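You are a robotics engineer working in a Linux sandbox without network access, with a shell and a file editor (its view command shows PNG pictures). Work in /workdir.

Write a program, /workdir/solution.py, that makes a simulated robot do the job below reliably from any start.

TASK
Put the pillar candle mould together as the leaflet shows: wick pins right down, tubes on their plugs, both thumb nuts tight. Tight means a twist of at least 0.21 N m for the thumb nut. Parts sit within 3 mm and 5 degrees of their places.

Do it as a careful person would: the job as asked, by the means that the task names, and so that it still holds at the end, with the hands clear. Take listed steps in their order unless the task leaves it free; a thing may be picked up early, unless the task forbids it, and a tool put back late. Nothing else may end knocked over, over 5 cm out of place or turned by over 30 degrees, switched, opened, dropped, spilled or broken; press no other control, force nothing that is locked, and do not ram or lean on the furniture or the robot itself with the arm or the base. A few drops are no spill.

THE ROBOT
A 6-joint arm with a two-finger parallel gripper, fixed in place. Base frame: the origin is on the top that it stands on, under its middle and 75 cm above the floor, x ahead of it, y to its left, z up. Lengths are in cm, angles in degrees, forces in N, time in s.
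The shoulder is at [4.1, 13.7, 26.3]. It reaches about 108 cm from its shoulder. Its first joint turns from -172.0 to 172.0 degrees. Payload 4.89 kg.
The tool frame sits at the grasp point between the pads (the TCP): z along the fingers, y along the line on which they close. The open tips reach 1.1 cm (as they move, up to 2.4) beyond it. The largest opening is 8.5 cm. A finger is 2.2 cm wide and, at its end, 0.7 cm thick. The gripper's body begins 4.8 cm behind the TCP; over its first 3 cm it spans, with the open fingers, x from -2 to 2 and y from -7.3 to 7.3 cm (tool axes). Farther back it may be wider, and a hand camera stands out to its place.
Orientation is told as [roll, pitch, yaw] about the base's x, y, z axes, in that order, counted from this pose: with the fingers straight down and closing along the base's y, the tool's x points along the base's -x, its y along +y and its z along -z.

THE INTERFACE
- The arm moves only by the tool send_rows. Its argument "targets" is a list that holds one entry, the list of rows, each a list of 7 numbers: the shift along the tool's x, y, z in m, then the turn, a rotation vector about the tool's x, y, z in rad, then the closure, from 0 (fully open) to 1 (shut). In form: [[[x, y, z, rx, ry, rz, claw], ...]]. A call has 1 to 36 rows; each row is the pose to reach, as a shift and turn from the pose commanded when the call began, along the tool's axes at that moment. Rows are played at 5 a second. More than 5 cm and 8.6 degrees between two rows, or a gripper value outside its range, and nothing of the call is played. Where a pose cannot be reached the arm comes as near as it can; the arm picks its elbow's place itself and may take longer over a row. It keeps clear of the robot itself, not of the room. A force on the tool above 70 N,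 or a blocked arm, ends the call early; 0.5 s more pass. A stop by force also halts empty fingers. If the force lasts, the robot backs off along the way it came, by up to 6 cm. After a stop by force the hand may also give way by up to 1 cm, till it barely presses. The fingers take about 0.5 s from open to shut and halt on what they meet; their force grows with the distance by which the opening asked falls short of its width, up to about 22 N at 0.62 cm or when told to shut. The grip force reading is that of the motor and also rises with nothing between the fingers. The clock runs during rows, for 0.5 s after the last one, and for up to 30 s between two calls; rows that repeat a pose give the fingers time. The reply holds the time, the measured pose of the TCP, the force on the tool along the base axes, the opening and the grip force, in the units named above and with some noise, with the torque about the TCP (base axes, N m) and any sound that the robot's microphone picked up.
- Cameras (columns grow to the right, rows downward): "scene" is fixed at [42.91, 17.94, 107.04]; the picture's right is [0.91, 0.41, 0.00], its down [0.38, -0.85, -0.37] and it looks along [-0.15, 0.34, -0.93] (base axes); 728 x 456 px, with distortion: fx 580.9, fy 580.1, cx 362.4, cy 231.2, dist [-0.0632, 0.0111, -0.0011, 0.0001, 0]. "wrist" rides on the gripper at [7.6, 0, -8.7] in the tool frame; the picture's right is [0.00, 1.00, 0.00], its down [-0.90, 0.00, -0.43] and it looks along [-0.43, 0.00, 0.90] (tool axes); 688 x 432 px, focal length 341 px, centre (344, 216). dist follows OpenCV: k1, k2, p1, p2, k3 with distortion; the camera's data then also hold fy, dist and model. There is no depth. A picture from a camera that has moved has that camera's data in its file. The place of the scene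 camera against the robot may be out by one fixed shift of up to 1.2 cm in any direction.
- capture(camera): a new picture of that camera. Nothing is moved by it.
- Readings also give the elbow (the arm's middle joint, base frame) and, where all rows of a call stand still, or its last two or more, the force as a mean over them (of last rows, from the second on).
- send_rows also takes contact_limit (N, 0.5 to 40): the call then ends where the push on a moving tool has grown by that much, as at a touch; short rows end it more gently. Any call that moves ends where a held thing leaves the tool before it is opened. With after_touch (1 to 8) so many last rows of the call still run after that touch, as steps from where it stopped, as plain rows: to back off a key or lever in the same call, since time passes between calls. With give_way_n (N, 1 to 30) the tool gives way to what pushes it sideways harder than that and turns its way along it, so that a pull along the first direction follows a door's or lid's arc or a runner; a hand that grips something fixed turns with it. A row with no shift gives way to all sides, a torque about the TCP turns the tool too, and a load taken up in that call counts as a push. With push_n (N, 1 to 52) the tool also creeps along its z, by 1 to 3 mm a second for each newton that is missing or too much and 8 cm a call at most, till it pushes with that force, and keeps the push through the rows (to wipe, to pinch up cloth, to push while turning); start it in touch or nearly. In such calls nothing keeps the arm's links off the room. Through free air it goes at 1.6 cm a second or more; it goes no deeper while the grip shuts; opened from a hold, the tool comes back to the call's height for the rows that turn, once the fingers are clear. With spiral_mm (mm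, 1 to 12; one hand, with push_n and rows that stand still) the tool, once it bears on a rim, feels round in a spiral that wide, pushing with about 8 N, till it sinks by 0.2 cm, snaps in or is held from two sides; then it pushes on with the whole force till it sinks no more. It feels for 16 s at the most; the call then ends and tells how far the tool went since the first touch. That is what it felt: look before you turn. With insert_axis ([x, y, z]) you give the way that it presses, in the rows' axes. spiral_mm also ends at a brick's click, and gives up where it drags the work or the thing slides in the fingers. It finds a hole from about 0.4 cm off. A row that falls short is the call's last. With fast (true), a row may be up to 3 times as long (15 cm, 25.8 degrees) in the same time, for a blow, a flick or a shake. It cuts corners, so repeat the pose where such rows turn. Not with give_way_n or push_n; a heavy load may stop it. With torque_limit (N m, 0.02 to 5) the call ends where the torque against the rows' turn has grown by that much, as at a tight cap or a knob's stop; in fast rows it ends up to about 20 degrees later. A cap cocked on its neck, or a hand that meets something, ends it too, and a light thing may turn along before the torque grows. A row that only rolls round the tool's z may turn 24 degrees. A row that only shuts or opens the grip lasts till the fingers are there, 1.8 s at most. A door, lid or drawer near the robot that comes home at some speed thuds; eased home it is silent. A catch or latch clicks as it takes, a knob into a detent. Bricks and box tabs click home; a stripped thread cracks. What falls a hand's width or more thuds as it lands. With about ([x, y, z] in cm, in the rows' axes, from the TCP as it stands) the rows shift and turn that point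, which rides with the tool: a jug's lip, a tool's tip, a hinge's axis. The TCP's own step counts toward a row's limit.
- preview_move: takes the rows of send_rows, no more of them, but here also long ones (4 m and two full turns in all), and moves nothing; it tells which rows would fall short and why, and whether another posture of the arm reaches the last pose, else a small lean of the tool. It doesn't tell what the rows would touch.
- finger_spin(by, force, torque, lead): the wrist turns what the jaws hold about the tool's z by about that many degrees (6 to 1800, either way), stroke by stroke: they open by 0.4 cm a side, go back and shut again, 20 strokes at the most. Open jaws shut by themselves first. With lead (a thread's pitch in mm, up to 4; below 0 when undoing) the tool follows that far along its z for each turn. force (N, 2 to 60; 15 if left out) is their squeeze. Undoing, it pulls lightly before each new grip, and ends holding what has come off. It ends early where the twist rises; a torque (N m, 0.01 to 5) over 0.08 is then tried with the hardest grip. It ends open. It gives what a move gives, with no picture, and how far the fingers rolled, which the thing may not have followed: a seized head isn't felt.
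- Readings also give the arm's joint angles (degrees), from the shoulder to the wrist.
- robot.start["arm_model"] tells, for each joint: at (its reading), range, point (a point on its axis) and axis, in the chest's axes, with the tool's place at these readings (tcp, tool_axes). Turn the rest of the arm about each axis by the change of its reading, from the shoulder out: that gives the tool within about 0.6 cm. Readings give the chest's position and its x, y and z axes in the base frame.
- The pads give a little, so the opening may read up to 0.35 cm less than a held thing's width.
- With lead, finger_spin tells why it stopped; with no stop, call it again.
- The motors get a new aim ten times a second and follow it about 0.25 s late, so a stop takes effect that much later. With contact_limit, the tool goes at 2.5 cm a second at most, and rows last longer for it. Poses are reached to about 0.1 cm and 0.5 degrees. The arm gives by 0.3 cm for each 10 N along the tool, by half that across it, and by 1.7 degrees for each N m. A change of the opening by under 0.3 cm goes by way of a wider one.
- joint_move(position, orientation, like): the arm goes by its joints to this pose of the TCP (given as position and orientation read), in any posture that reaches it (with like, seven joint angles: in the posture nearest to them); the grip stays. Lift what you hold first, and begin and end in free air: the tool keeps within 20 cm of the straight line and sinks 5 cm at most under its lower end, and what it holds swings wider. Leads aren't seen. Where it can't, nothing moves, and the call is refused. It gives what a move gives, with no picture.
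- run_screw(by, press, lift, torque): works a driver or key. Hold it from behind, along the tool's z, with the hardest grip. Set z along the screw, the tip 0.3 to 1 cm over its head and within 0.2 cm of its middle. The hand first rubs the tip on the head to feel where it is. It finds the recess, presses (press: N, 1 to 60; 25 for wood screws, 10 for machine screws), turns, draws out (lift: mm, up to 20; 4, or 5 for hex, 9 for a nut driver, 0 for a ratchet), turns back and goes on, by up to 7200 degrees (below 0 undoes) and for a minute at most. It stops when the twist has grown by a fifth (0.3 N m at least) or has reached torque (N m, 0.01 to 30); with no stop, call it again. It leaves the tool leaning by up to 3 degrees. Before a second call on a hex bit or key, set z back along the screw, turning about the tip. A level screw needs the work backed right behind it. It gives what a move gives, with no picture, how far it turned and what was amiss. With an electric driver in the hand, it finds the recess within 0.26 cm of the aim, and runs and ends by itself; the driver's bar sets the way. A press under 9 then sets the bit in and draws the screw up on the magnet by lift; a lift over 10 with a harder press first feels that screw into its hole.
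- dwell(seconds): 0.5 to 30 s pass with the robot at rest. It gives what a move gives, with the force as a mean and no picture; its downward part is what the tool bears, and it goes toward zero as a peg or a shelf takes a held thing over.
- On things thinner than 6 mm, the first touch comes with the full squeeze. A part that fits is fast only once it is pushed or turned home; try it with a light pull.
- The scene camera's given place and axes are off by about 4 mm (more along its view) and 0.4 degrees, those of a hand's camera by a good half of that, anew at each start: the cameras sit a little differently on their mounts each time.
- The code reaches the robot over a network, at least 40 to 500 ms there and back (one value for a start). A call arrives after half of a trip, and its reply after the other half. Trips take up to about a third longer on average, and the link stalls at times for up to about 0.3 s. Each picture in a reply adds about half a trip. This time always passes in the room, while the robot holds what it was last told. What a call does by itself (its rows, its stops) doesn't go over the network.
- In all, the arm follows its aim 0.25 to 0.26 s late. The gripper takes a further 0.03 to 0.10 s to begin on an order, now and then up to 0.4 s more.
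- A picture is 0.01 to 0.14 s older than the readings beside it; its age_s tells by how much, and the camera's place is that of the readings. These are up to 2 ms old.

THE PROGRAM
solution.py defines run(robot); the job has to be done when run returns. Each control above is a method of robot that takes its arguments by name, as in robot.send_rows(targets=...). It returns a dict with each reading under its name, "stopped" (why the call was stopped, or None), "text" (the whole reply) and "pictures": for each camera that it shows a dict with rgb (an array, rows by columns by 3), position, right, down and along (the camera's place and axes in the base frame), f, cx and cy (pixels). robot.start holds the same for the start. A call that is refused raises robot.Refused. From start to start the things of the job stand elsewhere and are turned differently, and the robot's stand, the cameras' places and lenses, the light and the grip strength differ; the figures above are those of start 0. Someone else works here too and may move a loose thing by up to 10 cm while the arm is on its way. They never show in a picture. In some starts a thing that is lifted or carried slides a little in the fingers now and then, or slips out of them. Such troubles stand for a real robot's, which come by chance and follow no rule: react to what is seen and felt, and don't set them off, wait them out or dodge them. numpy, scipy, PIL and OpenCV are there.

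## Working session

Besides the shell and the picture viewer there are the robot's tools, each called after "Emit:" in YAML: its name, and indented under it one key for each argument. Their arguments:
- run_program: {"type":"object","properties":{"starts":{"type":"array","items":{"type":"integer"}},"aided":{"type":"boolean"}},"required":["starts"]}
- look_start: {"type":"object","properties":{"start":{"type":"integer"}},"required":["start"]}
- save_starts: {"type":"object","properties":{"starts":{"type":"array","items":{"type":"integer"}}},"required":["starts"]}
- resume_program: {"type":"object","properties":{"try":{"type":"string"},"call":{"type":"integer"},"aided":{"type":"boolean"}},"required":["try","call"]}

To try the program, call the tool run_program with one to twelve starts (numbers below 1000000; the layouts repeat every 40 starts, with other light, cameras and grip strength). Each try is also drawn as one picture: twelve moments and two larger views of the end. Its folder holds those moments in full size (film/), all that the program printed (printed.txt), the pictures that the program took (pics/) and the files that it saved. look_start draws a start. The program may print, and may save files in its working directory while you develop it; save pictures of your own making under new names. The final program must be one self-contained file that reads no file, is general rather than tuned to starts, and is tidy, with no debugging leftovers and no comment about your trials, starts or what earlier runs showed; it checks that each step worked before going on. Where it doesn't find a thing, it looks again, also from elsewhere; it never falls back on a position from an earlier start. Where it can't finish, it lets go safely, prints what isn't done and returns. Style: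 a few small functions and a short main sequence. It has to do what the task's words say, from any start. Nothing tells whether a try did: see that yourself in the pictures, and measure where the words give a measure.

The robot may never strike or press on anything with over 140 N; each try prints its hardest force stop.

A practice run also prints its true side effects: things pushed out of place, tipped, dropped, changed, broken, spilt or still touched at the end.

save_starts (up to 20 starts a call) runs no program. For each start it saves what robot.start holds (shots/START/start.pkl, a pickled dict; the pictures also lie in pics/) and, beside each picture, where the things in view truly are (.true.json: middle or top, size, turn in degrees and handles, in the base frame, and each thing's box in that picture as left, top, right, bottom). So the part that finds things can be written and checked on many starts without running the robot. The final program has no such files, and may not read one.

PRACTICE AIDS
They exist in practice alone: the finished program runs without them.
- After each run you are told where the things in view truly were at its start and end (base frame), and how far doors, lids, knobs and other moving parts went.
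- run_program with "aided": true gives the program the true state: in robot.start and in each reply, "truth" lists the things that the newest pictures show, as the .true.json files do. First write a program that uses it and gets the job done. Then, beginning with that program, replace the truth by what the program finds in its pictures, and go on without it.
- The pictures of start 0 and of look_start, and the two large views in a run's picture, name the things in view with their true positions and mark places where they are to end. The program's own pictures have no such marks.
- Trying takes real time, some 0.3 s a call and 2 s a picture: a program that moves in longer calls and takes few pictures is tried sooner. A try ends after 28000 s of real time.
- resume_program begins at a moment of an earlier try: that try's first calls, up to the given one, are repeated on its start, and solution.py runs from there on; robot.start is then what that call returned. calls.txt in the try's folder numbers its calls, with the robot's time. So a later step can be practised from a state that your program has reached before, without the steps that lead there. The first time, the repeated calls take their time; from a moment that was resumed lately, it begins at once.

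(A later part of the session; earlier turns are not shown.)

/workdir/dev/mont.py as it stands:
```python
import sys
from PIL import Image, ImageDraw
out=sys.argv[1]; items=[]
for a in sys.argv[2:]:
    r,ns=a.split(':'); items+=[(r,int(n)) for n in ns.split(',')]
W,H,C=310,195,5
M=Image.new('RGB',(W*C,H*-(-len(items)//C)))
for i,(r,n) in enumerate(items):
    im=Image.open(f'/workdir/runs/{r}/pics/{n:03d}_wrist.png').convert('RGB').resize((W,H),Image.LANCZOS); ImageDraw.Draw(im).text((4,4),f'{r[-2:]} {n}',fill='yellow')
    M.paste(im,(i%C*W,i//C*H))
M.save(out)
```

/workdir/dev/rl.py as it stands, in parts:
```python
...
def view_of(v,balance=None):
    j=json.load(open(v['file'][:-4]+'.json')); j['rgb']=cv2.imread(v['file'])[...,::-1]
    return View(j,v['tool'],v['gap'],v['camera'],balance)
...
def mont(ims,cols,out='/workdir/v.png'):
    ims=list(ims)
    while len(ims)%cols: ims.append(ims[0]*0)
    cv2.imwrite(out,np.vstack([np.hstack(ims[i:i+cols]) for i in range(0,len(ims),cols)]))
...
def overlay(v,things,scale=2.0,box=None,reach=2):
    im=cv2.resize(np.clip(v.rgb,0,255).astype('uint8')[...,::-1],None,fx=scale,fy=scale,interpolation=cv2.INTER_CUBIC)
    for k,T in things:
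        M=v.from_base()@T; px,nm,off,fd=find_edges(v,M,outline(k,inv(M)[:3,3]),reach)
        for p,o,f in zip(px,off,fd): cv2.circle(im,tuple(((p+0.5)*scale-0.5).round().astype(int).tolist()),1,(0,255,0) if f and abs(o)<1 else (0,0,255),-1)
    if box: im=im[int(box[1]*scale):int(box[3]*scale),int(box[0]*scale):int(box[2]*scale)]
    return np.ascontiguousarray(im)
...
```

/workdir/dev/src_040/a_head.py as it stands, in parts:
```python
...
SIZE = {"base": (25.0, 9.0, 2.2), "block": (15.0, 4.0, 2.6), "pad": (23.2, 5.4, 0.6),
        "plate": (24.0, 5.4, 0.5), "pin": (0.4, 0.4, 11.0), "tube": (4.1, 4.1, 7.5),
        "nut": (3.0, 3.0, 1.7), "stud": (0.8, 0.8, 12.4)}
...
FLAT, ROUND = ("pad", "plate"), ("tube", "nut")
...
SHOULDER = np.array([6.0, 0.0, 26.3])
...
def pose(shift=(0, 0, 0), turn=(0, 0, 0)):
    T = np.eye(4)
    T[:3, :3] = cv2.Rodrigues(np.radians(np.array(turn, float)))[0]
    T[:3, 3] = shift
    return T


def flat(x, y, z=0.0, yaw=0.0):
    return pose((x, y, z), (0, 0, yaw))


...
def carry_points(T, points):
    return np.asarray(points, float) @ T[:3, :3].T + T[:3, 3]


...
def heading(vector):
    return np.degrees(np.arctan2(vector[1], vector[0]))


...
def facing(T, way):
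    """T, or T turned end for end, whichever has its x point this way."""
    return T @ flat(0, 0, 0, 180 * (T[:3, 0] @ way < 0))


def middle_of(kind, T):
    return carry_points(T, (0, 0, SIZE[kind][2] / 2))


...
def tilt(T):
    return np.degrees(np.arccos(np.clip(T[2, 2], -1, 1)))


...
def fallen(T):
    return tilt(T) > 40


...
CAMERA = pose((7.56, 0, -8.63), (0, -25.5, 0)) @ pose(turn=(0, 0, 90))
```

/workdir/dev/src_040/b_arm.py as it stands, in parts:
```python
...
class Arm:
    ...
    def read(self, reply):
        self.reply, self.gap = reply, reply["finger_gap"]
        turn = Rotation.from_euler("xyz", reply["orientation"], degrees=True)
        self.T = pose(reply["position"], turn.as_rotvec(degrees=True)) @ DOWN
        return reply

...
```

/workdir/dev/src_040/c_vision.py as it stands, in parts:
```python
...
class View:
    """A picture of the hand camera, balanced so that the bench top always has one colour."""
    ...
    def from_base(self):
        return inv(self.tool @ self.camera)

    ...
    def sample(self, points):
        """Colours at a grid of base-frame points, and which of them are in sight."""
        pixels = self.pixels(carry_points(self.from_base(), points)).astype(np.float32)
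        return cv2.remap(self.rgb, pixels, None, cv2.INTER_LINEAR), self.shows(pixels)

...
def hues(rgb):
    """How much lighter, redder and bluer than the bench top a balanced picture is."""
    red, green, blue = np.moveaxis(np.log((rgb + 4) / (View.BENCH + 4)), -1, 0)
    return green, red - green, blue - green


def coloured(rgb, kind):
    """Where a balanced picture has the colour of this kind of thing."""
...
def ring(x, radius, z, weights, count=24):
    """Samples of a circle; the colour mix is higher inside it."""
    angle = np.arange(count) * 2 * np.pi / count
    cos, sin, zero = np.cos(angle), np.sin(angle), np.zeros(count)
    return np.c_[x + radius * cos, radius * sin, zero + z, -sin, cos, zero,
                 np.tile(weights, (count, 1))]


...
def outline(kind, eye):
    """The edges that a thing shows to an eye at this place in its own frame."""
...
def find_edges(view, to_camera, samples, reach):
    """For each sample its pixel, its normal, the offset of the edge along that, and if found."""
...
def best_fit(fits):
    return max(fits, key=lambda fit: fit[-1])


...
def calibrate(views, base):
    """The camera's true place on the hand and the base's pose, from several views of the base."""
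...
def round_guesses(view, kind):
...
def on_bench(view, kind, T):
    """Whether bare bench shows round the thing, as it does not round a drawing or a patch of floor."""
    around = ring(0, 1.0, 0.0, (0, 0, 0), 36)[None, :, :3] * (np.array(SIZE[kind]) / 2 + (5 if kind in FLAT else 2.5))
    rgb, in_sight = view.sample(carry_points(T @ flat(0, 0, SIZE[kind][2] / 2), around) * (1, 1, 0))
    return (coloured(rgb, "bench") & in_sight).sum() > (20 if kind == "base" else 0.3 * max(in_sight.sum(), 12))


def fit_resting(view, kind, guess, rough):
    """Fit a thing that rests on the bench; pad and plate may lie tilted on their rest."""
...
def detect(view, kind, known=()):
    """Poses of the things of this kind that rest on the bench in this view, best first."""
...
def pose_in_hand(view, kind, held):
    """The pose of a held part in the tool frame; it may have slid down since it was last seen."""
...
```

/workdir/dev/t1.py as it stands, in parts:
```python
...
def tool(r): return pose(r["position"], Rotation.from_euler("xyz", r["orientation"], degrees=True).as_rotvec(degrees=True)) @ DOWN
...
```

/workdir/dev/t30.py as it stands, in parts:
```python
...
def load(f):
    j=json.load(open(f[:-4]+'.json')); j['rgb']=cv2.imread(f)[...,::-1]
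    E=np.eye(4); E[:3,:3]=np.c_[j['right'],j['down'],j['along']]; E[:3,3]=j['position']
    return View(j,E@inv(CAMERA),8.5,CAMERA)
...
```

View /workdir/v_r3.png

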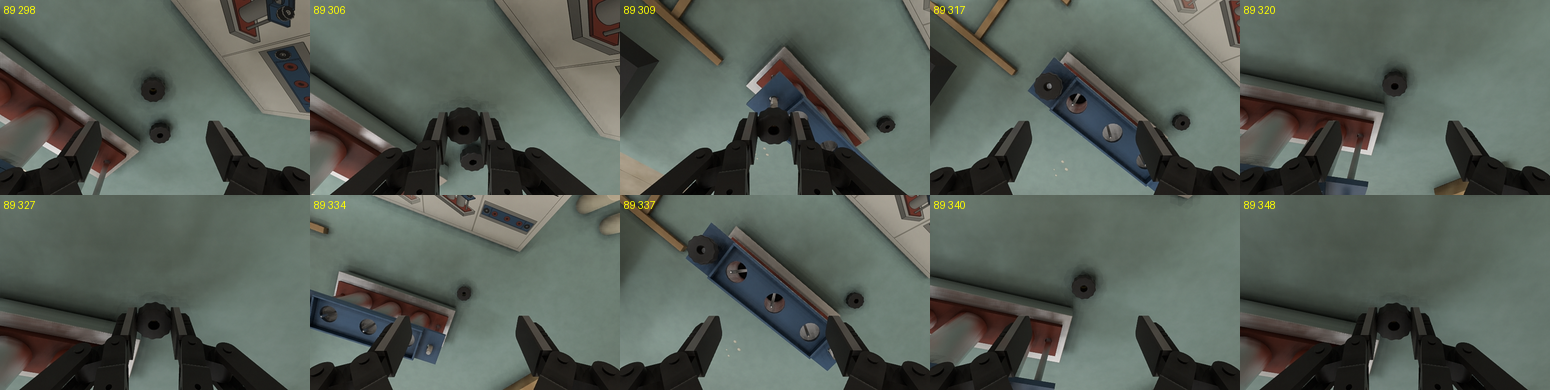

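Emit:
run_program:
  starts: [92,93,94,100,101,104,110,111]

```text
start 92: the program ran to its end; ended at 886 s after 318 calls; force stops 0; side effects: none; picture: runs/042_start92/film.png
truly, at the start (base frame, cm): red sealing pad middle [5.7, 34.5, 1.9], turned 139.0 degrees; blue pouring plate middle [-13.0, 25.2, 0.7], turned -1.0 degrees; wick pin middle [39.0, 80.8, 6.1], turned 31.0 degrees; mould tube middle [47.1, 52.4, 3.8], turned -48.0 degrees; wick pin middle [36.4, 85.1, 6.1], turned 31.0 degrees; mould tube middle [34.9, 74.6, 3.8], turned 77.0 degrees; wick pin middle [33.9, 89.4, 6.1], turned 31.0 degrees; mould tube middle [35.4, 62.6, 3.8], turned 22.0 degrees; thumb nut middle [12.6, 58.2, 0.9], turned -152.0 degrees; thumb nut middle [18.3, 66.1, 0.9], turned -1.0 degrees; mould base middle [19.0, 51.2, 6.2], turned 45.0 degrees; leaflet middle [-2.5, 72.3, 13.3], turned 44.0 degrees; plate rest middle [2.6, 31.0, 0.6], turned 49.0 degrees
truly, at the end (base frame, cm): red sealing pad middle [18.9, 51.0, 2.9], turned -135.0 degrees; blue pouring plate middle [18.8, 51.0, 10.9], turned 45.0 degrees; wick pin middle [14.5, 46.6, 6.1], turned 105.0 degrees; mould tube middle [18.8, 51.0, 6.5], turned -33.0 degrees; wick pin middle [19.1, 50.9, 6.1], turned 27.0 degrees; mould tube middle [23.2, 55.4, 6.5], turned 91.0 degrees; wick pin middle [23.3, 55.6, 6.1], turned 30.0 degrees; mould tube middle [14.4, 46.6, 6.5], turned 22.0 degrees; thumb nut middle [11.7, 43.8, 11.6], turned 176.0 degrees; thumb nut middle [26.1, 58.2, 11.6], turned -58.0 degrees; mould base middle [18.9, 51.0, 6.2], turned 45.0 degrees; plate rest middle [2.7, 31.1, 0.6], turned 49.0 degrees; leaflet middle [-2.5, 72.3, 13.3], turned 44.0 degrees
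The mould is together and both thumb nuts are tight.

start 93: the program ran to its end; ended at 886 s after 313 calls; force stops 0; side effects: none; picture: runs/042_start93/film.png
truly, at the start (base frame, cm): red sealing pad middle [27.9, -25.5, 1.9], turned 2.0 degrees; blue pouring plate middle [27.6, -16.0, 1.9], turned 2.0 degrees; wick pin middle [20.9, -85.0, 6.1], turned -106.0 degrees; mould tube middle [5.5, -57.7, 3.8], turned 113.0 degrees; wick pin middle [25.7, -86.4, 6.1], turned -106.0 degrees; mould tube middle [28.8, -73.2, 3.8], turned -46.0 degrees; wick pin middle [30.6, -87.7, 6.1], turned -106.0 degrees; mould tube middle [45.7, -77.3, 3.8], turned -159.0 degrees; thumb nut middle [35.2, -51.7, 0.9], turned 26.0 degrees; thumb nut middle [35.1, -62.5, 0.9], turned -140.0 degrees; leaflet middle [52.3, -48.2, 13.3], turned -93.0 degrees; mould base middle [22.8, -49.6, 6.2], turned -90.0 degrees; plate rest middle [27.7, -20.7, 0.6], turned -88.0 degrees
truly, at the end (base frame, cm): red sealing pad middle [22.8, -49.3, 2.9], turned -90.0 degrees; blue pouring plate middle [22.9, -49.3, 10.9], turned -90.0 degrees; wick pin middle [23.0, -42.9, 6.1], turned -150.0 degrees; mould tube middle [22.8, -43.1, 6.5], turned 113.0 degrees; wick pin middle [22.6, -49.3, 6.1], turned -105.0 degrees; mould tube middle [22.9, -49.4, 6.5], turned -61.0 degrees; wick pin middle [22.8, -55.8, 6.1], turned -105.0 degrees; mould tube middle [22.8, -55.6, 6.5], turned -174.0 degrees; thumb nut middle [22.8, -39.1, 11.6], turned -1.0 degrees; thumb nut middle [22.8, -59.5, 11.6], turned 159.0 degrees; mould base middle [22.8, -49.3, 6.2], turned -90.0 degrees; leaflet middle [52.3, -48.2, 13.3], turned -93.0 degrees; plate rest middle [27.7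, -20.8, 0.6], turned -88.0 degrees
The mould is together and both thumb nuts are tight.

start 94: the program ran to its end; ended at 675 s after 329 calls; force stops 0; side effects: none; picture: runs/042_start94/film.png
truly, at the start (base frame, cm): red sealing pad middle [-0.8, 34.7, 1.9], turned 125.0 degrees; blue pouring plate middle [-15.8, 33.9, 1.4], turned -36.0 degrees; wick pin middle [42.7, 71.9, 6.1], turned 19.0 degrees; mould tube middle [42.9, 52.2, 3.8], turned 56.0 degrees; wick pin middle [41.0, 76.6, 6.1], turned 19.0 degrees; mould tube middle [30.0, 66.0, 3.8], turned -127.0 degrees; wick pin middle [39.4, 81.3, 6.1], turned 19.0 degrees; mould tube middle [25.2, 79.6, 3.8], turned 75.0 degrees; thumb nut middle [21.5, 66.4, 0.9], turned 168.0 degrees; thumb nut middle [8.2, 55.1, 0.9], turned 9.0 degrees; mould base middle [19.0, 51.2, 6.2], turned 45.0 degrees; plate rest middle [-4.7, 32.0, 0.6], turned 35.0 degrees
truly, at the end (base frame, cm): red sealing pad middle [19.0, 51.2, 2.9], turned 45.0 degrees; blue pouring plate middle [19.1, 51.1, 11.0], turned 46.0 degrees; wick pin middle [14.8, 46.9, 6.1], turned 94.0 degrees; mould tube middle [19.1, 51.2, 6.6], turned 72.0 degrees; wick pin middle [19.0, 51.0, 6.1], turned 5.0 degrees; mould tube middle [14.7, 46.8, 6.6], turned -127.0 degrees; wick pin middle [23.6, 55.6, 6.1], turned 15.0 degrees; mould tube middle [23.4, 55.6, 6.6], turned 91.0 degrees; thumb nut middle [21.5, 66.4, 0.9], turned 168.0 degrees; thumb nut middle [11.8, 43.9, 12.4], turned 9.0 degrees; mould base middle [19.0, 51.1, 6.2], turned 45.0 degrees; leaflet middle [-2.5, 72.7, 13.3], turned 45.0 degrees; plate rest middle [-4.7, 32.0, 0.6], turned 35.0 degrees; pin block middle [41.0, 76.6, 1.3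], turned 19.0 degrees
Stopped: no nut was found. Parts not fitted: nut. The thumb nuts are not tight.

start 100: the program ran to its end; ended at 1066 s after 383 calls; force stops 0; side effects: none; picture: runs/042_start100/film.png
truly, at the start (base frame, cm): red sealing pad middle [41.0, 5.2, 1.9], turned -124.0 degrees; blue pouring plate middle [20.6, 13.6, 0.7], turned 2.0 degrees; wick pin middle [73.5, -41.6, 6.1], turned -36.0 degrees; mould tube middle [52.6, -29.9, 3.8], turned 113.0 degrees; wick pin middle [76.4, -37.5, 6.1], turned -36.0 degrees; mould tube middle [68.7, -30.9, 3.8], turned 104.0 degrees; wick pin middle [79.3, -33.4, 6.1], turned -36.0 degrees; mould tube middle [82.3, -21.0, 3.8], turned 158.0 degrees; thumb nut middle [57.3, -6.6, 0.9], turned -77.0 degrees; thumb nut middle [74.2, -24.1, 0.9], turned 126.0 degrees; mould base middle [51.2, -11.9, 6.2], turned -45.0 degrees; pin block middle [76.4, -37.4, 1.3], turned -36.0 degrees
truly, at the end (base frame, cm): red sealing pad middle [51.0, -11.7, 2.9], turned -44.0 degrees; blue pouring plate middle [51.1, -11.7, 10.9], turned -44.0 degrees; wick pin middle [55.4, -16.0, 6.1], turned -34.0 degrees; mould tube middle [46.6, -7.4, 6.5], turned 113.0 degrees; wick pin middle [51.1, -11.9, 6.1], turned -29.0 degrees; mould tube middle [55.4, -16.0, 6.5], turned -175.0 degrees; wick pin middle [46.7, -7.5, 6.1], turned 15.0 degrees; mould tube middle [51.0, -11.7, 6.5], turned 174.0 degrees; thumb nut middle [43.7, -4.6, 11.6], turned -111.0 degrees; thumb nut middle [58.2, -18.8, 11.6], turned 7.0 degrees; mould base middle [51.0, -11.7, 6.2], turned -44.0 degrees; plate rest middle [35.5, 8.1, 0.6], turned -45.0 degrees; leaflet middle [72.6, 9.1, 13.3], turned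 -46.0 degrees
Trying again: the arm did not get there (stopped in row 8: the held thing left the tool; the commanded pose is now the measured one).
The mould is together and both thumb nuts are tight.

start 101: the program ran to its end; ended at 988 s after 345 calls; force stops 0; side effects: none; picture: runs/042_start101/film.png
truly, at the start (base frame, cm): red sealing pad middle [2.3, 36.2, 1.9], turned 115.0 degrees; blue pouring plate middle [-14.9, 36.0, 1.3], turned -46.0 degrees; wick pin middle [42.6, 76.2, 6.1], turned 83.0 degrees; mould tube middle [43.8, 57.8, 3.8], turned 115.0 degrees; wick pin middle [37.6, 76.8, 6.1], turned 83.0 degrees; mould tube middle [30.6, 66.9, 3.8], turned 64.0 degrees; wick pin middle [32.7, 77.5, 6.1], turned 83.0 degrees; mould tube middle [21.0, 86.2, 3.8], turned -53.0 degrees; thumb nut middle [5.8, 55.5, 0.9], turned -8.0 degrees; thumb nut middle [18.6, 67.0, 0.9], turned 144.0 degrees; plate rest middle [-2.0, 34.2, 0.6], turned 25.0 degrees; mould base middle [19.0, 51.2, 6.2], turned 45.0 degrees; leaflet middle [-0.7, 70.7, 13.3], turned 44.0 degrees
truly, at the end (base frame, cm): red sealing pad middle [19.0, 51.0, 2.9], turned 45.0 degrees; blue pouring plate middle [18.9, 51.0, 10.9], turned -135.0 degrees; wick pin middle [23.5, 55.5, 6.1], turned 91.0 degrees; mould tube middle [19.0, 51.0, 6.5], turned 131.0 degrees; wick pin middle [19.2, 51.0, 6.1], turned 76.0 degrees; mould tube middle [14.6, 46.5, 6.6], turned 64.0 degrees; wick pin middle [14.6, 46.8, 6.1], turned 166.0 degrees; mould tube middle [23.4, 55.4, 6.5], turned -38.0 degrees; thumb nut middle [11.8, 43.7, 11.6], turned -7.0 degrees; thumb nut middle [26.1, 58.2, 11.6], turned 79.0 degrees; mould base middle [18.9, 51.0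, 6.2], turned 45.0 degrees; leaflet middle [-0.7, 70.7, 13.3], turned 44.0 degrees; plate rest middle [-1.9, 34.2, 0.6], turned 24.0 degrees
The mould is together and both thumb nuts are tight.

start 104: the program ran to its end; ended at 1229 s after 430 calls; force stops 0; side effects: none; picture: runs/042_start104/film.png
truly, at the start (base frame, cm): red sealing pad middle [22.5, -25.7, 1.9], turned -3.0 degrees; blue pouring plate middle [23.9, -5.5, 1.3], turned -32.0 degrees; wick pin middle [31.0, -78.8, 6.1], turned -81.0 degrees; mould tube middle [6.8, -59.8, 3.8], turned -173.0 degrees; wick pin middle [36.0, -78.0, 6.1], turned -81.0 degrees; mould tube middle [18.6, -66.6, 3.8], turned -90.0 degrees; wick pin middle [40.9, -77.2, 6.1], turned -81.0 degrees; mould tube middle [31.4, -66.1, 3.8], turned -57.0 degrees; thumb nut middle [36.6, -40.1, 0.9], turned -90.0 degrees; thumb nut middle [32.5, -52.1, 0.9], turned 21.0 degrees; mould base middle [22.8, -44.6, 6.2], turned -90.0 degrees
truly, at the end (base frame, cm): red sealing pad middle [22.8, -44.5, 2.9], turned -90.0 degrees; blue pouring plate middle [22.8, -44.5, 10.9], turned -90.0 degrees; wick pin middle [22.8, -38.1, 6.1], turned -150.0 degrees; mould tube middle [22.8, -50.8, 6.5], turned -179.0 degrees; wick pin middle [22.8, -44.3, 6.1], turned -68.0 degrees; mould tube middle [22.7, -38.2, 6.5], turned -121.0 degrees; wick pin middle [22.7, -50.5, 6.1], turned -75.0 degrees; mould tube middle [22.7, -44.5, 6.5], turned -74.0 degrees; thumb nut middle [22.7, -54.7, 11.6], turned -140.0 degrees; thumb nut middle [22.7, -34.3, 11.6], turned -18.0 degrees; mould base middle [22.7, -44.5, 6.2], turned -90.0 degrees; plate rest middle [22.7, -21.1, 0.6], turned -92.0 degrees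; leaflet middle [53.2, -44.6, 13.3], turned -90.0 degrees
Trying again: the plate slid in the fingers.
The mould is together and both thumb nuts are tight.

start 110: the program ran to its end; ended at 1008 s after 360 calls; force stops 0; side effects: none; picture: runs/042_start110/film.png
truly, at the start (base frame, cm): red sealing pad middle [38.6, -7.7, 1.5], turned -86.0 degrees; blue pouring plate middle [31.7, 19.1, 1.5], turned -53.0 degrees; wick pin middle [32.0, -59.3, 6.1], turned -119.0 degrees; mould tube middle [17.7, -52.8, 3.8], turned -110.0 degrees; wick pin middle [36.4, -61.7, 6.1], turned -119.0 degrees; mould tube middle [16.5, -45.0, 3.8], turned -94.0 degrees; wick pin middle [40.8, -64.1, 6.1], turned -119.0 degrees; mould tube middle [31.6, -45.7, 3.8], turned 153.0 degrees; thumb nut middle [36.0, -36.1, 0.9], turned -96.0 degrees; thumb nut middle [38.9, -49.4, 0.9], turned -103.0 degrees; pin block middle [36.6, -61.7, 1.3], turned -119.0 degrees; mould base middle [27.8, -24.6, 6.2], turned -90.0 degrees
truly, at the end (base frame, cm): red sealing pad middle [27.7, -24.4, 2.9], turned -89.0 degrees; blue pouring plate middle [27.7, -24.5, 10.9], turned -90.0 degrees; wick pin middle [27.5, -18.4, 6.1], turned -30.0 degrees; mould tube middle [27.8, -30.6, 6.5], turned -95.0 degrees; wick pin middle [27.6, -24.2, 6.1], turned -120.0 degrees; mould tube middle [27.7, -24.4, 6.5], turned -94.0 degrees; wick pin middle [27.7, -30.3, 6.1], turned -131.0 degrees; mould tube middle [27.5, -18.2, 6.5], turned 153.0 degrees; thumb nut middle [27.6, -14.2, 11.6], turned -145.0 degrees; thumb nut middle [27.7, -34.6, 11.6], turned -163.0 degrees; mould base middle [27.7, -24.4, 6.2], turned -90.0 degrees; plate rest middle [28.7, 5.3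, 0.6], turned -80.0 degrees; leaflet middle [57.3, -29.4, 13.3], turned -92.0 degrees
The mould is together and both thumb nuts are tight.

start 111: the program ran to its end; ended at 960 s after 384 calls; force stops 0; side effects: none; picture: runs/042_start111/film.png
truly, at the start (base frame, cm): red sealing pad middle [40.2, -30.4, 1.5], turned -76.0 degrees; blue pouring plate middle [27.3, -1.8, 1.4], turned 52.0 degrees; wick pin middle [35.8, -77.1, 6.1], turned -89.0 degrees; mould tube middle [14.4, -64.6, 3.8], turned -124.0 degrees; wick pin middle [40.8, -77.0, 6.1], turned -89.0 degrees; mould tube middle [26.0, -65.3, 3.8], turned 150.0 degrees; wick pin middle [45.8, -77.0, 6.1], turned -89.0 degrees; mould tube middle [35.9, -66.1, 3.8], turned 25.0 degrees; thumb nut middle [39.6, -49.1, 0.9], turned -23.0 degrees; thumb nut middle [39.6, -54.7, 0.9], turned 35.0 degrees
truly, at the end (base frame, cm): red sealing pad middle [27.8, -44.5, 2.9], turned 90.0 degrees; blue pouring plate middle [27.9, -44.4, 10.9], turned 90.0 degrees; wick pin middle [27.8, -38.5, 6.1], turned -29.0 degrees; mould tube middle [27.9, -44.5, 6.5], turned -137.0 degrees; wick pin middle [27.7, -44.6, 6.1], turned -90.0 degrees; mould tube middle [27.9, -50.7, 6.5], turned 133.0 degrees; wick pin middle [27.8, -50.4, 6.1], turned -90.0 degrees; mould tube middle [27.8, -38.2, 6.5], turned 12.0 degrees; thumb nut middle [27.8, -34.3, 11.6], turned -56.0 degrees; thumb nut middle [27.8, -54.7, 11.6], turned -24.0 degrees; mould base middle [27.8, -44.5, 6.2], turned -90.0 degrees; plate rest middle [31.2, -17.3, 0.6], turned -91.0 degrees; leaflet middle [58.2, -44.6, 13.3], turned -90.0 degrees
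Trying again: the tube is not in the fingers.
Trying again: the nut is not in the fingers.
The mould is together and both thumb nuts are tight.
```

```bash
cd /workdir && L=$(ls runs/042_start94/pics/*wrist.png | xargs -n1 basename | sed 's/_wrist.png//' | tr '\n' ','); echo $L; python dev/mont.py v_r1.png 042_start94:$(ls runs/042_start94/pics/*wrist.png | xargs -n1 basename | sed 's/_wrist.png//' | tail -35 | tr '\n' ',' | sed 's/,$//')
```

```text
000,002,007,010,015,018,022,026,030,038,043,059,062,070,073,089,098,105,109,118,128,135,138,148,157,163,166,176,180,186,189,199,202,210,213,223,226,237,240,251,254,257,261,267,270,280,283,286,289,292,295,299,302,305,308,312,315,318,321,324,328,331,334,337,340,343,347,350,353,356,359,362,366,369,372,
```

View /workdir/v_r1.png

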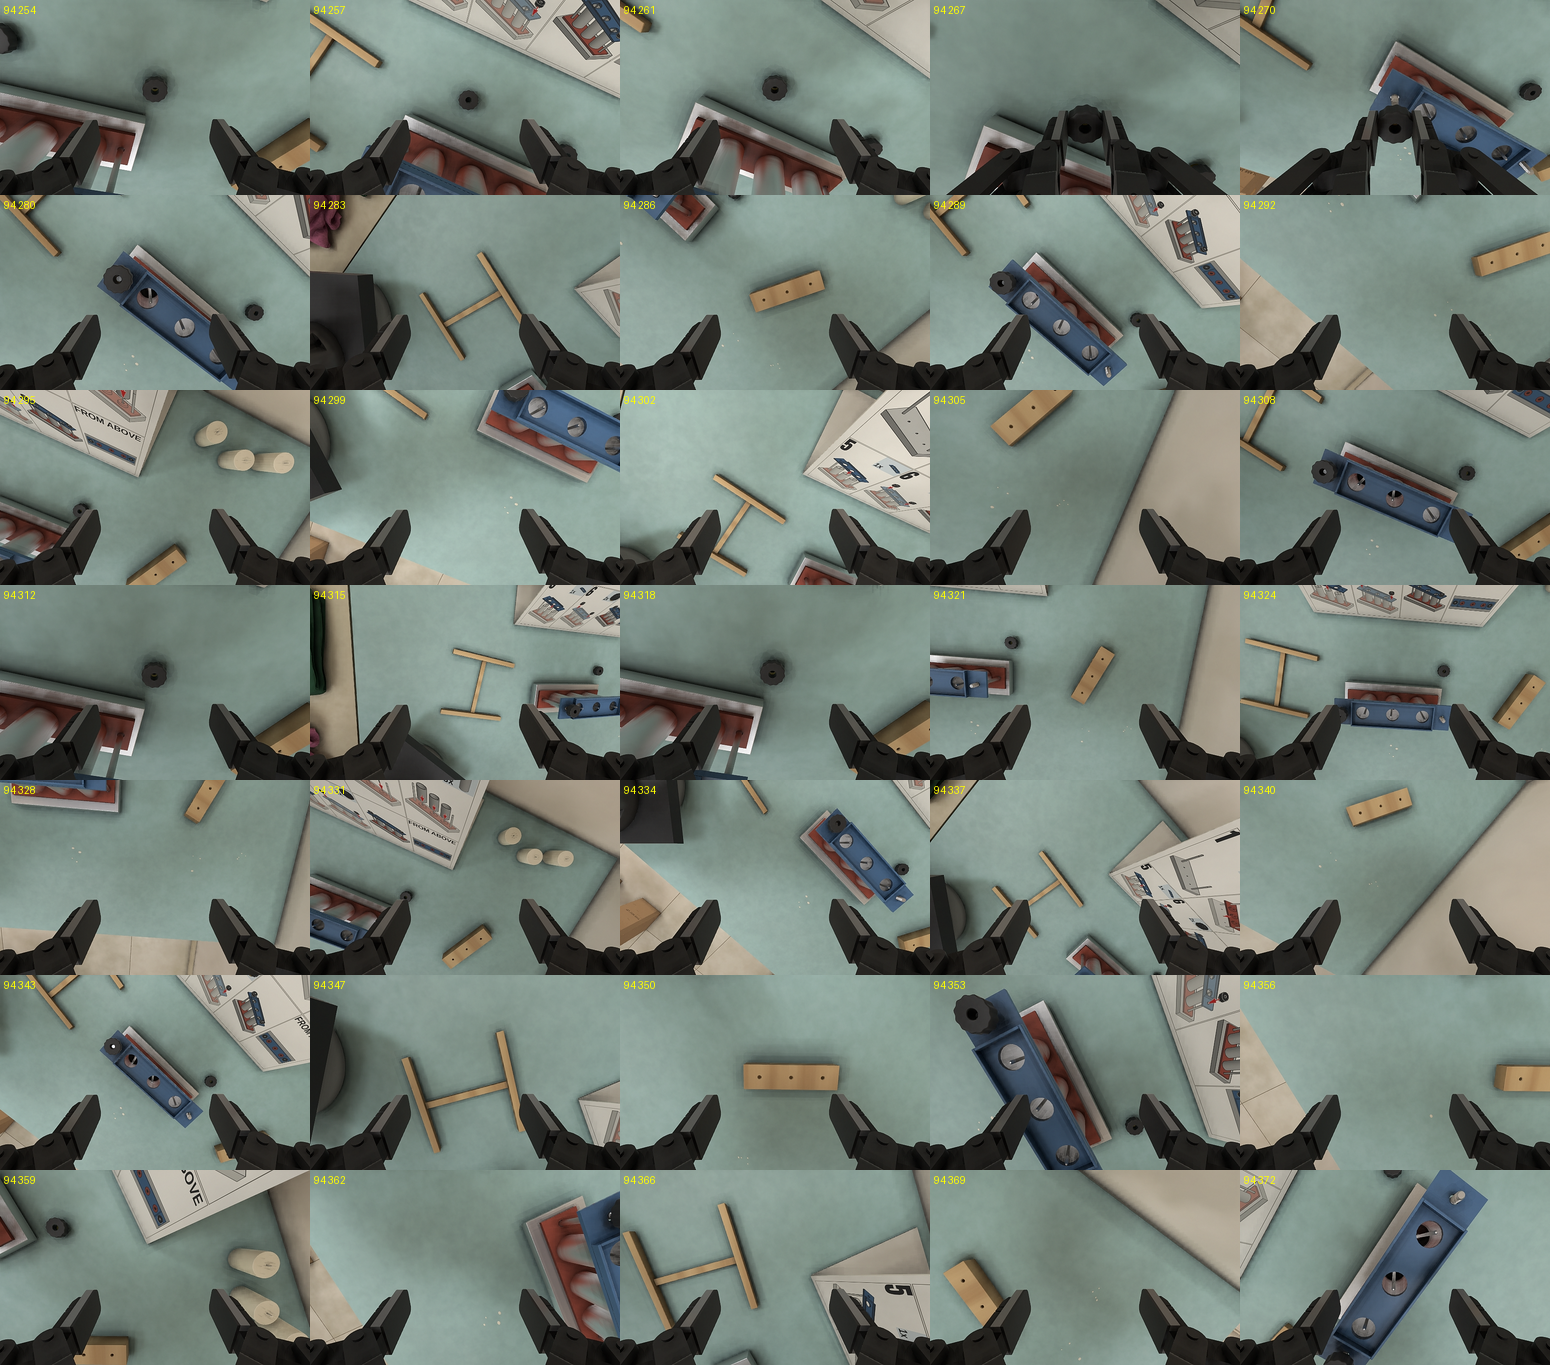

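```bash
cd /workdir && cat > dev/un.py <<'E'
# helpers for unaided runs (no views.pkl)
import glob,json,sys,os
exec(''.join(open(f).read() for f in sorted(glob.glob('/workdir/src/[a-e]_*.py'))))
np.set_printoptions(precision=2,suppress=True,linewidth=170)
def uload(f,cam=None,gap=8.5):
    j=json.load(open(f[:-4]+'.json')); j['rgb']=cv2.imread(f)[...,::-1]
    E=np.eye(4); E[:3,:3]=np.c_[j['right'],j['down'],j['along']]; E[:3,3]=j['position']
    return View(j,E@inv(CAMERA),gap,CAMERA if cam is None else cam)
def ucal(d):
    fs=sorted(glob.glob(d+'/pics/*_wrist.png'))
    V=[uload(f) for f in fs[1:6]]
    return best_fit(calibrate(V,facing(T,T[:3,3]-SHOULDER)) for v in V for T in detect(v,'base'))
def P(T): return f"({T[0,3]:.2f} {T[1,3]:.2f} {T[2,3]:.2f} y{heading(T[:,0]):.1f} t{tilt(T):.1f})"
E
python - <<'E'
exec(open('/workdir/dev/un.py').read())
d='/workdir/runs/042_start94'; cam,base,m=ucal(d); print(m,P(base))
for n in (254,312,318,261):
    v=uload(f'{d}/pics/{n}_wrist.png',cam)
    print(n,v.balance,[P(T) for T in detect(v,'nut')])
    for g in round_guesses(v,'nut'):
        T,m=fit_resting(v,'nut',g,True)
        if tilt(g)<1: print('   ',P(g),P(T),round(m,2),on_bench(v,'nut',T))
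    T=flat(21.5,66.4)
    around = ring(0, 1.0, 0.0, (0, 0, 0), 36)[None, :, :3] * (np.array(SIZE['nut']) / 2 + 2.5)
    rgb,ins=v.sample(carry_points(T,around)*(1,1,0))
    if n==254: print(np.array(hues(rgb))[:,0]); print(np.array(hues(v.sample(carry_points(T,ring(0,1.0,1.7,(0,0,0))[None,:,:3]))[0]))[:,0])
    if n==254:
        im=np.clip(v.rgb,0,255).astype('uint8')[...,::-1]
        cv2.imwrite('/workdir/v.png',np.hstack([im,np.dstack([coloured(v.rgb,'nut'),coloured(v.rgb,'bench'),coloured(v.rgb,'nut')]).astype('uint8')*200]))
E
```

```text
0.9886506935687264 (19.01 51.07 -0.00 y45.1 t0.0)
254 [0.93 1.02 1.05] []
    (21.46 66.40 0.00 y0.0 t0.0) (21.49 66.36 0.00 y-0.0 t0.0) 0.5 True
    (21.31 66.40 0.00 y0.0 t0.0) (21.49 66.36 0.00 y-0.0 t0.0) 0.5 True
    (21.31 66.55 0.00 y0.0 t0.0) (21.49 66.36 0.00 y-0.0 t0.0) 0.5 True
[[-0.06 -0.04 -0.03 -0.03 -0.06 -0.04 -0.05 -0.05 -0.04 -0.03 -0.05 -0.06 -0.05 -0.05 -0.05 -0.06 -0.08 -0.09 -0.13 -0.15 -0.12 -0.12 -0.13 -0.13 -0.17 -0.25 -0.36
  -0.43 -0.54 -0.63 -0.7  -0.63 -0.32 -0.2  -0.12 -0.08]
 [ 0.01  0.   -0.   -0.01 -0.01 -0.01  0.    0.01  0.01  0.01  0.02  0.01  0.01  0.    0.    0.    0.02  0.01  0.01  0.    0.01  0.01  0.02  0.02  0.02  0.01  0.03
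   0.02  0.03  0.02  0.02  0.01  0.01  0.01  0.02  0.01]
 [ 0.    0.01  0.01  0.01 -0.   -0.   -0.    0.    0.01 -0.01 -0.01 -0.01 -0.   -0.02 -0.   -0.   -0.   -0.01 -0.   -0.   -0.   -0.    0.01 -0.01 -0.01 -0.02 -0.02
  -0.03 -0.01 -0.01 -0.04 -0.02  0.    0.    0.01  0.  ]]
[[-1.07 -1.05 -1.07 -1.09 -1.08 -1.09 -1.06 -1.1  -1.08 -1.08 -1.05 -1.08 -1.04 -1.03 -1.03 -1.02 -1.05 -1.06 -1.06 -1.05 -1.01 -1.02 -1.02 -1.04]
 [ 0.17  0.18  0.18  0.18  0.18  0.18  0.19  0.2   0.19  0.18  0.17  0.2   0.18  0.18  0.17  0.17  0.16  0.18  0.18  0.19  0.16  0.17  0.18  0.18]
 [ 0.02  0.01  0.03  0.04  0.03  0.03  0.01  0.05  0.03  0.03  0.02  0.03  0.03  0.03  0.02  0.03  0.02  0.07  0.03  0.03  0.01  0.02  0.03  0.04]]
312 [1.03 1.12 1.15] []
    (21.39 66.46 0.00 y0.0 t0.0) (21.53 66.35 0.00 y-0.0 t0.0) 0.6 True
318 [0.97 1.06 1.09] []
    (21.46 66.34 0.00 y0.0 t0.0) (21.50 66.39 0.00 y-0.0 t0.0) 0.52 True
    (21.31 66.49 0.00 y0.0 t0.0) (21.50 66.39 0.00 y-0.0 t0.0) 0.52 True
    (21.46 66.49 0.00 y0.0 t0.0) (21.50 66.39 0.00 y-0.0 t0.0) 0.52 True
261 [0.86 0.95 0.97] ['(8.25 55.01 0.00 y-0.0 t0.0)']
    (8.15 55.02 0.00 y0.0 t0.0) (8.25 55.01 0.00 y-0.0 t0.0) 0.8 True
```

View /workdir/v.png

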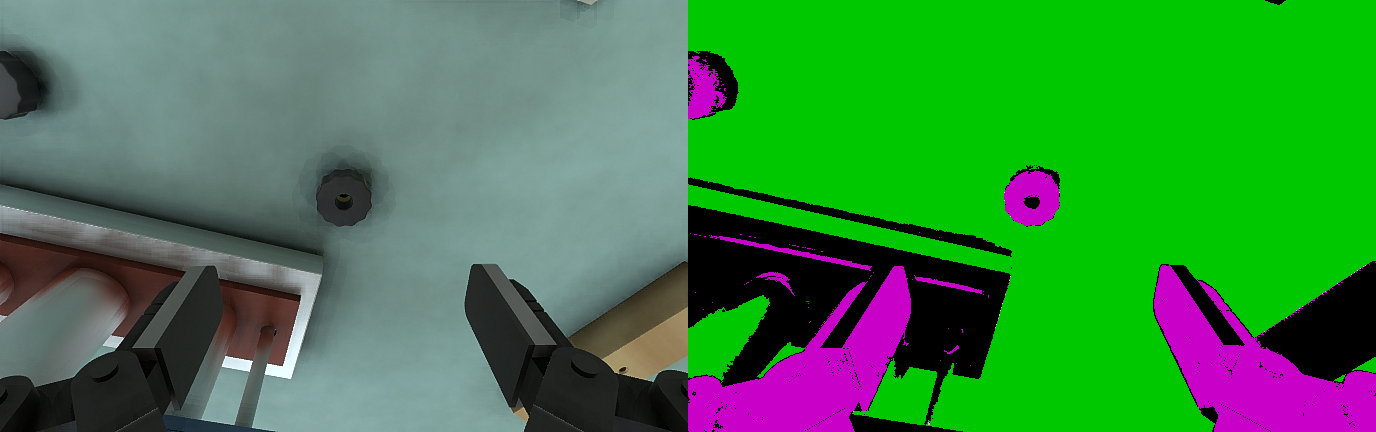

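```bash
cd /workdir && cat > dev/t31.py <<'E'
# match of true loose parts in the close views
import sys
__name__='x'
exec(open('/workdir/dev/rl.py').read())
import collections
from multiprocessing import Pool
def one(d):
    out=[]
    try: V=load(os.path.basename(d))
    except Exception: return out
    for n,v in V.items():
        if v['by']!='find_again': continue
        k=v['loc'].get('kind'); k='block' if k=='pin' else k
        view=view_of(v); eye=(view.tool@view.camera)[:3,3]
        tr=[t for t in v['truth'] if t['name']==k and t['centre'][2]<4.5]
        if not tr: continue
        t=min(tr,key=lambda t:norm(np.array(t['centre'])-view.tool[:3,3]))
        if k=='tube' and 20<t['tilt']<160 or norm((np.array(t['centre'])-view.tool[:3,3])[:2])>8: continue
        gs=list((round_guesses if k in ROUND else oblong_guesses)(view,k))
        if k in FLAT: gs=[T@pose((0,0,0.8+abs(r)/30),(r,0,0)) for T in gs for r in range(-30,31,15)]
        fits=[fit_resting(view,k,T,False) for T in v['loose'][k] if k in FLAT or not fallen(T)]+[fit_resting(view,k,T,True) for T in gs]
        near=[(m,T) for T,m in fits if norm(middle_of(k,T)-t['centre'])<2]
        good=[m for m,T in near if abs(tilt(T)-t['tilt'])<20 or k=='tube']
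        bad=[m for m,T in near if abs(tilt(T)-t['tilt'])>=20 and k!='tube']
        out.append((k,max(good,default=0),max(bad,default=0),os.path.basename(d),n,t['tilt'],norm(eye-t['centre'])))
    return out
ds=[d for r in sys.argv[1:] for d in sorted(glob.glob(f'/workdir/runs/{r}_*'))]
R=sum(map(one,ds),[])
for k in ('pad','plate','block','tube','nut'):
    r=sorted([x for x in R if x[0]==k],key=lambda x:x[1]); m=np.array([x[1] for x in r])
    print(k,len(r),np.percentile(m,[1,5,25,50,90]))
    for x in r[:6]: print('    %.2f wrong %.2f %s #%d t%d d%.0f'%x[1:])
    if k=='nut':
        print(' least margins')
        for x in sorted(r,key=lambda x:x[1]-x[2])[:8]: print('    %.2f wrong %.2f %s #%d t%d d%.0f'%x[1:])
E
time python dev/t31.py 029 032 033 034 037 040
```

```text
pad 86 [0.92 0.93 0.95 0.97 0.99]
    0.92 wrong 0.88 033_start37 #23 t0 d24
    0.92 wrong 0.51 037_start44 #23 t0 d19
    0.93 wrong 0.90 032_start18 #23 t0 d23
    0.93 wrong 0.00 033_start38 #23 t0 d19
    0.93 wrong 0.50 033_start17 #24 t0 d19
    0.93 wrong 0.91 033_start18 #23 t0 d23
plate 71 [0.7  0.8  0.96 0.98 0.99]
    0.67 wrong 0.00 034_start7 #266 t0 d20
    0.72 wrong 0.00 034_start47 #201 t0 d20
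    0.73 wrong 0.00 040_start62 #231 t7 d20
    0.78 wrong 0.61 033_start7 #273 t0 d24
    0.82 wrong 0.00 029_start22 #277 t7 d19
    0.86 wrong 0.00 033_start7 #234 t0 d16
block 216 [0.75 0.88 0.9  0.92 0.95]
    0.70 wrong 0.00 034_start60 #50 t0 d25
    0.73 wrong 0.00 033_start37 #84 t0 d26
    0.75 wrong 0.00 034_start60 #76 t0 d25
    0.78 wrong 0.00 037_start61 #74 t0 d25
    0.79 wrong 0.00 034_start79 #74 t0 d26
    0.86 wrong 0.00 033_start19 #77 t0 d26
tube 211 [0.88 0.91 1.   1.   1.  ]
    0.83 wrong 0.00 033_start37 #136 t0 d20
    0.88 wrong 0.00 029_start13 #134 t0 d21
    0.88 wrong 0.00 029_start4 #135 t0 d21
    0.88 wrong 0.00 033_start18 #134 t0 d20
    0.88 wrong 0.00 033_start7 #128 t0 d21
    0.88 wrong 0.00 034_start64 #129 t0 d20
nut 143 [0.69 0.75 0.85 0.88 0.93]
    0.62 wrong 0.52 033_start30 #214 t0 d19
    0.67 wrong 0.63 029_start2 #241 t0 d20
    0.72 wrong 0.58 034_start7 #320 t0 d20
    0.72 wrong 0.53 037_start61 #238 t0 d19
    0.73 wrong 0.53 034_start76 #348 t0 d19
    0.73 wrong 0.58 037_start42 #253 t0 d19
 least margins
    0.67 wrong 0.63 029_start2 #241 t0 d20
    0.62 wrong 0.52 033_start30 #214 t0 d19
    0.72 wrong 0.58 034_start7 #320 t0 d20
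    0.73 wrong 0.58 037_start42 #253 t0 d19
    0.72 wrong 0.53 037_start61 #238 t0 d19
    0.73 wrong 0.53 034_start76 #348 t0 d19
    0.75 wrong 0.55 029_start14 #252 t0 d25
    0.82 wrong 0.62 033_start12 #240 t0 d19
real	1m19.418s
user	1m17.458s
sys	0m0.641s
```

```bash
cd /workdir && python - <<'E'
__name__='x'
exec(open('/workdir/dev/rl.py').read()); exec(open('/workdir/dev/un.py').read())
d='/workdir/runs/042_start94'; cam,base,m=ucal(d)
vs=[uload(f'{d}/pics/{n}_wrist.png',cam) for n in (254,312,318,261)]+[view_of(load(r)[n]) for r,n in (('033_start30',214),('029_start2',241))]
ims=[]
for v in vs:
    T,m=best_fit(fit_resting(v,'nut',g,True) for g in round_guesses(v,'nut') if tilt(g)<1 and norm((g-v.tool)[:2,3])<6)
    M=v.from_base()@T; px,nm,off,fd=find_edges(v,M,outline('nut',inv(M)[:3,3]),2)
    print(round(m,2),np.where(fd,off,np.nan).round(1))
    c=px.mean(0).astype(int); ims.append(overlay(v,[('nut',T)],5,(c[0]-45,c[1]-45,c[0]+45,c[1]+45)))
mont([np.clip(i*1.6,0,255).astype('uint8') for i in ims],3)
E
```

```text
0.5 [ nan -2.1  nan  1.   1.5  0.4  0.8 -0.6 -0.2  1.1 -0.2  0.   1.2 -0.7 -1.5 -0.4 -0.   0.9 -0.2 -0.1  1.2 -0.1  0.2  1.2 -0.1  0.5  1.3 -0.2  0.3  0.9 -0.3  0.2  1.1
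 -0.2  0.2  0.9  1.   1.1  1.1  1.1  1.   1.2  1.2  1.3  0.8  0.5  0.4  0.7  0.7  1.4  1.2  1.2  1.1  1.3  1.1  1.1  1.1  1.1  1.2  1. ]
0.6 [ nan  nan  nan  1.   1.6  0.1  1.1 -0.3  0.2  0.9 -0.5  0.1  1.1 -0.6  0.5 -0.3  0.1  1.1  0.1  0.2  1.3  0.   0.2  1.5 -0.3  0.7  1.  -0.1  0.3  0.9 -0.3  0.3  1.
 -0.3  0.1  1.   1.   1.2  1.1  1.1  0.9  1.   1.4  1.6  0.5  0.3  0.2  0.1  0.4  1.1  0.9  0.6  1.2  0.9  1.   1.2  1.1  1.3  1.3  1.3]
0.52 [ nan  nan  nan  nan  1.7  nan  1.  -0.3  0.2  0.9 -0.3  0.1  1.  -0.5 -0.5 -0.3  0.1  1.  -0.1  0.1  1.2 -0.2  0.2  1.6 -0.3  0.2  1.3 -0.3  0.2  1.1 -0.2  0.3  1.1
 -0.1  0.4  0.9  1.   1.2  1.3  1.1  0.8  1.   1.   1.1  0.7  0.5  0.5  0.4  0.4  1.   1.1  1.   1.5  1.2  1.3  1.2  1.2  1.1  1.1  1.2]
0.8 [-0.1  nan  nan  nan  0.9 -0.5  0.   1.1 -0.4  0.   1.  -0.3  0.1  1.1 -0.1 -0.   0.1  0.9 -0.2  0.1  1.1 -0.1  0.1  1.2  0.3  1.4 -0.2  0.5  1.  -0.4  0.   0.8 -0.4
  0.   0.7 -0.4  0.2  0.3  0.3  0.2  0.6  0.6  1.1  1.2  1.   0.6  0.5  0.3  0.4  0.4  0.8  0.7  0.5  0.5  0.9  0.9  0.9  0.3  0.1  0.3]
0.62 [ 1.6  0.   1.6  0.6 -0.1  1.   0.4 -0.3  0.7  0.7 -1.  -0.8  1.4  1.5  nan  nan -0.5  0.2 -0.7 -1.2 -0.3  nan  nan  nan  nan  nan -0.  -0.1 -1.   0.   0.5 -0.5  0.5
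  1.3  0.2  1.2  nan -0.6  2.  -1.5  0.8  0.5  0.5  0.7  0.3  0.1  0.   0.1  0.2  0.5  0.1  0.1  0.1  0.8  1.3  1.9  1.8  1.6 -0.7  nan]
0.67 [ 0.3  0.9 -0.2 -0.1  0.7 -0.4 -0.2  0.6 -0.4 -0.2  0.8 -0.1 -0.3  1.   0.3  0.   0.9 -0.2 -0.1  1.   0.3  1.4 -0.   0.1  1.  -0.2 -0.2  1.  -0.3  0.1  1.1 -0.2 -0.4
  0.9 -0.3 -0.1  1.2  1.3  1.6  1.1  1.2  1.2  0.5  0.1 -0.   0.2  0.7  1.1  1.2  1.1  1.2  1.4  1.3  1.1  0.3  0.3  1.4  1.1  1.3  1.3]
```

View /workdir/v.png

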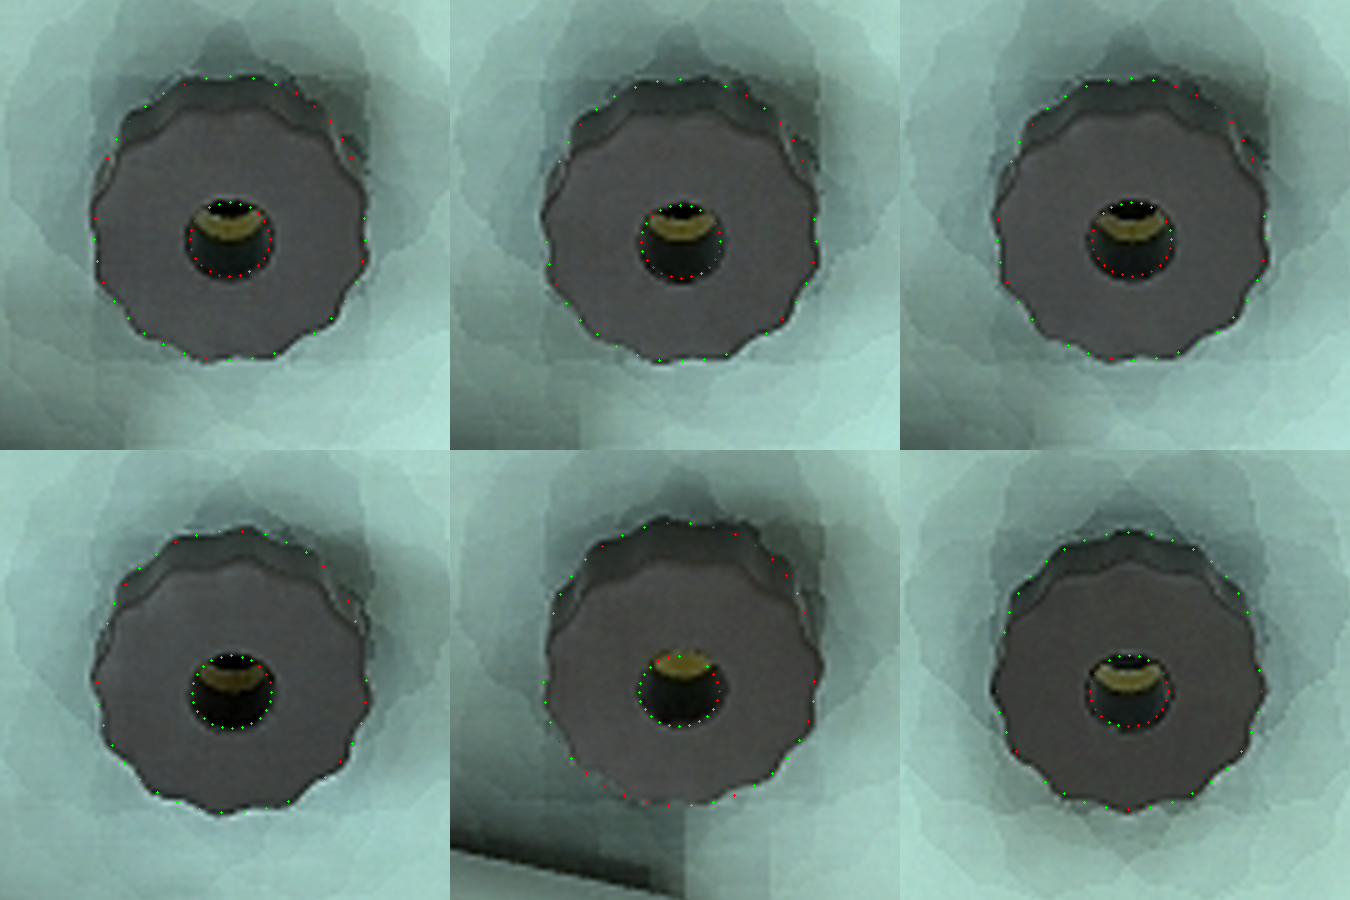

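```bash
cd /workdir && cat > dev/t32.py <<'E'
import sys
__name__='x'
exec(open('/workdir/dev/rl.py').read())
R={'find_again':[], 'see_in_hand':[], 'far':[]}
for d in [d for r in sys.argv[1:] for d in sorted(glob.glob(f'/workdir/runs/{r}_*'))]:
    try: V=load(os.path.basename(d))
    except Exception: continue
    for n,v in V.items():
        by=v['by'] if v['loc'].get('kind')=='nut' and v['by'] in R else 'far' if n<22 else None
        if not by: continue
        view=view_of(v)
        if by=='see_in_hand': Ts=[view.tool@pose_in_hand(view,'nut',v['held'])]
        else: Ts=[fit_resting(view,'nut',flat(*t['centre'][:2]),True)[0] for t in v['truth'] if t['name']=='nut' and t['centre'][2]<1 and t['tilt']==0]
        for T in Ts:
            if tilt(T)>5: continue
            M=view.from_base()@T; px,nm,off,fd=find_edges(view,M,outline('nut',inv(M)[:3,3]),2.5)
            if fd.mean()<0.7 or len(fd)!=60: continue
            o=np.where(fd,off,np.nan)*(M[2,3]-1.5)/view.focal
            R[by].append((np.nanmean(o[:36]),np.nanmedian(o[36:]),M[2,3]))
for k,r in R.items():
    r=np.array(r); np.set_printoptions(precision=3)
    print(k,len(r),'rim',np.nanpercentile(r[:,0],[2,25,50,75,98]),'bore',np.nanpercentile(r[:,1],[2,25,50,75,98]),'dist',np.median(r[:,2]))
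E
python dev/t32.py 029 032 033 034 037 040
```

```text
find_again 172 rim [-0.008  0.005  0.009  0.013  0.022] bore [-0.013  0.015  0.023  0.031  0.051] dist 20.301028303187373
see_in_hand 317 rim [-0.014 -0.008 -0.001  0.006  0.014] bore [-0.     0.009  0.017  0.028  0.051] dist 13.533399045450505
far 567 rim [-0.05  -0.024 -0.009  0.002  0.021] bore [-0.087 -0.031 -0.013  0.003  0.037] dist 38.552558579647325
```

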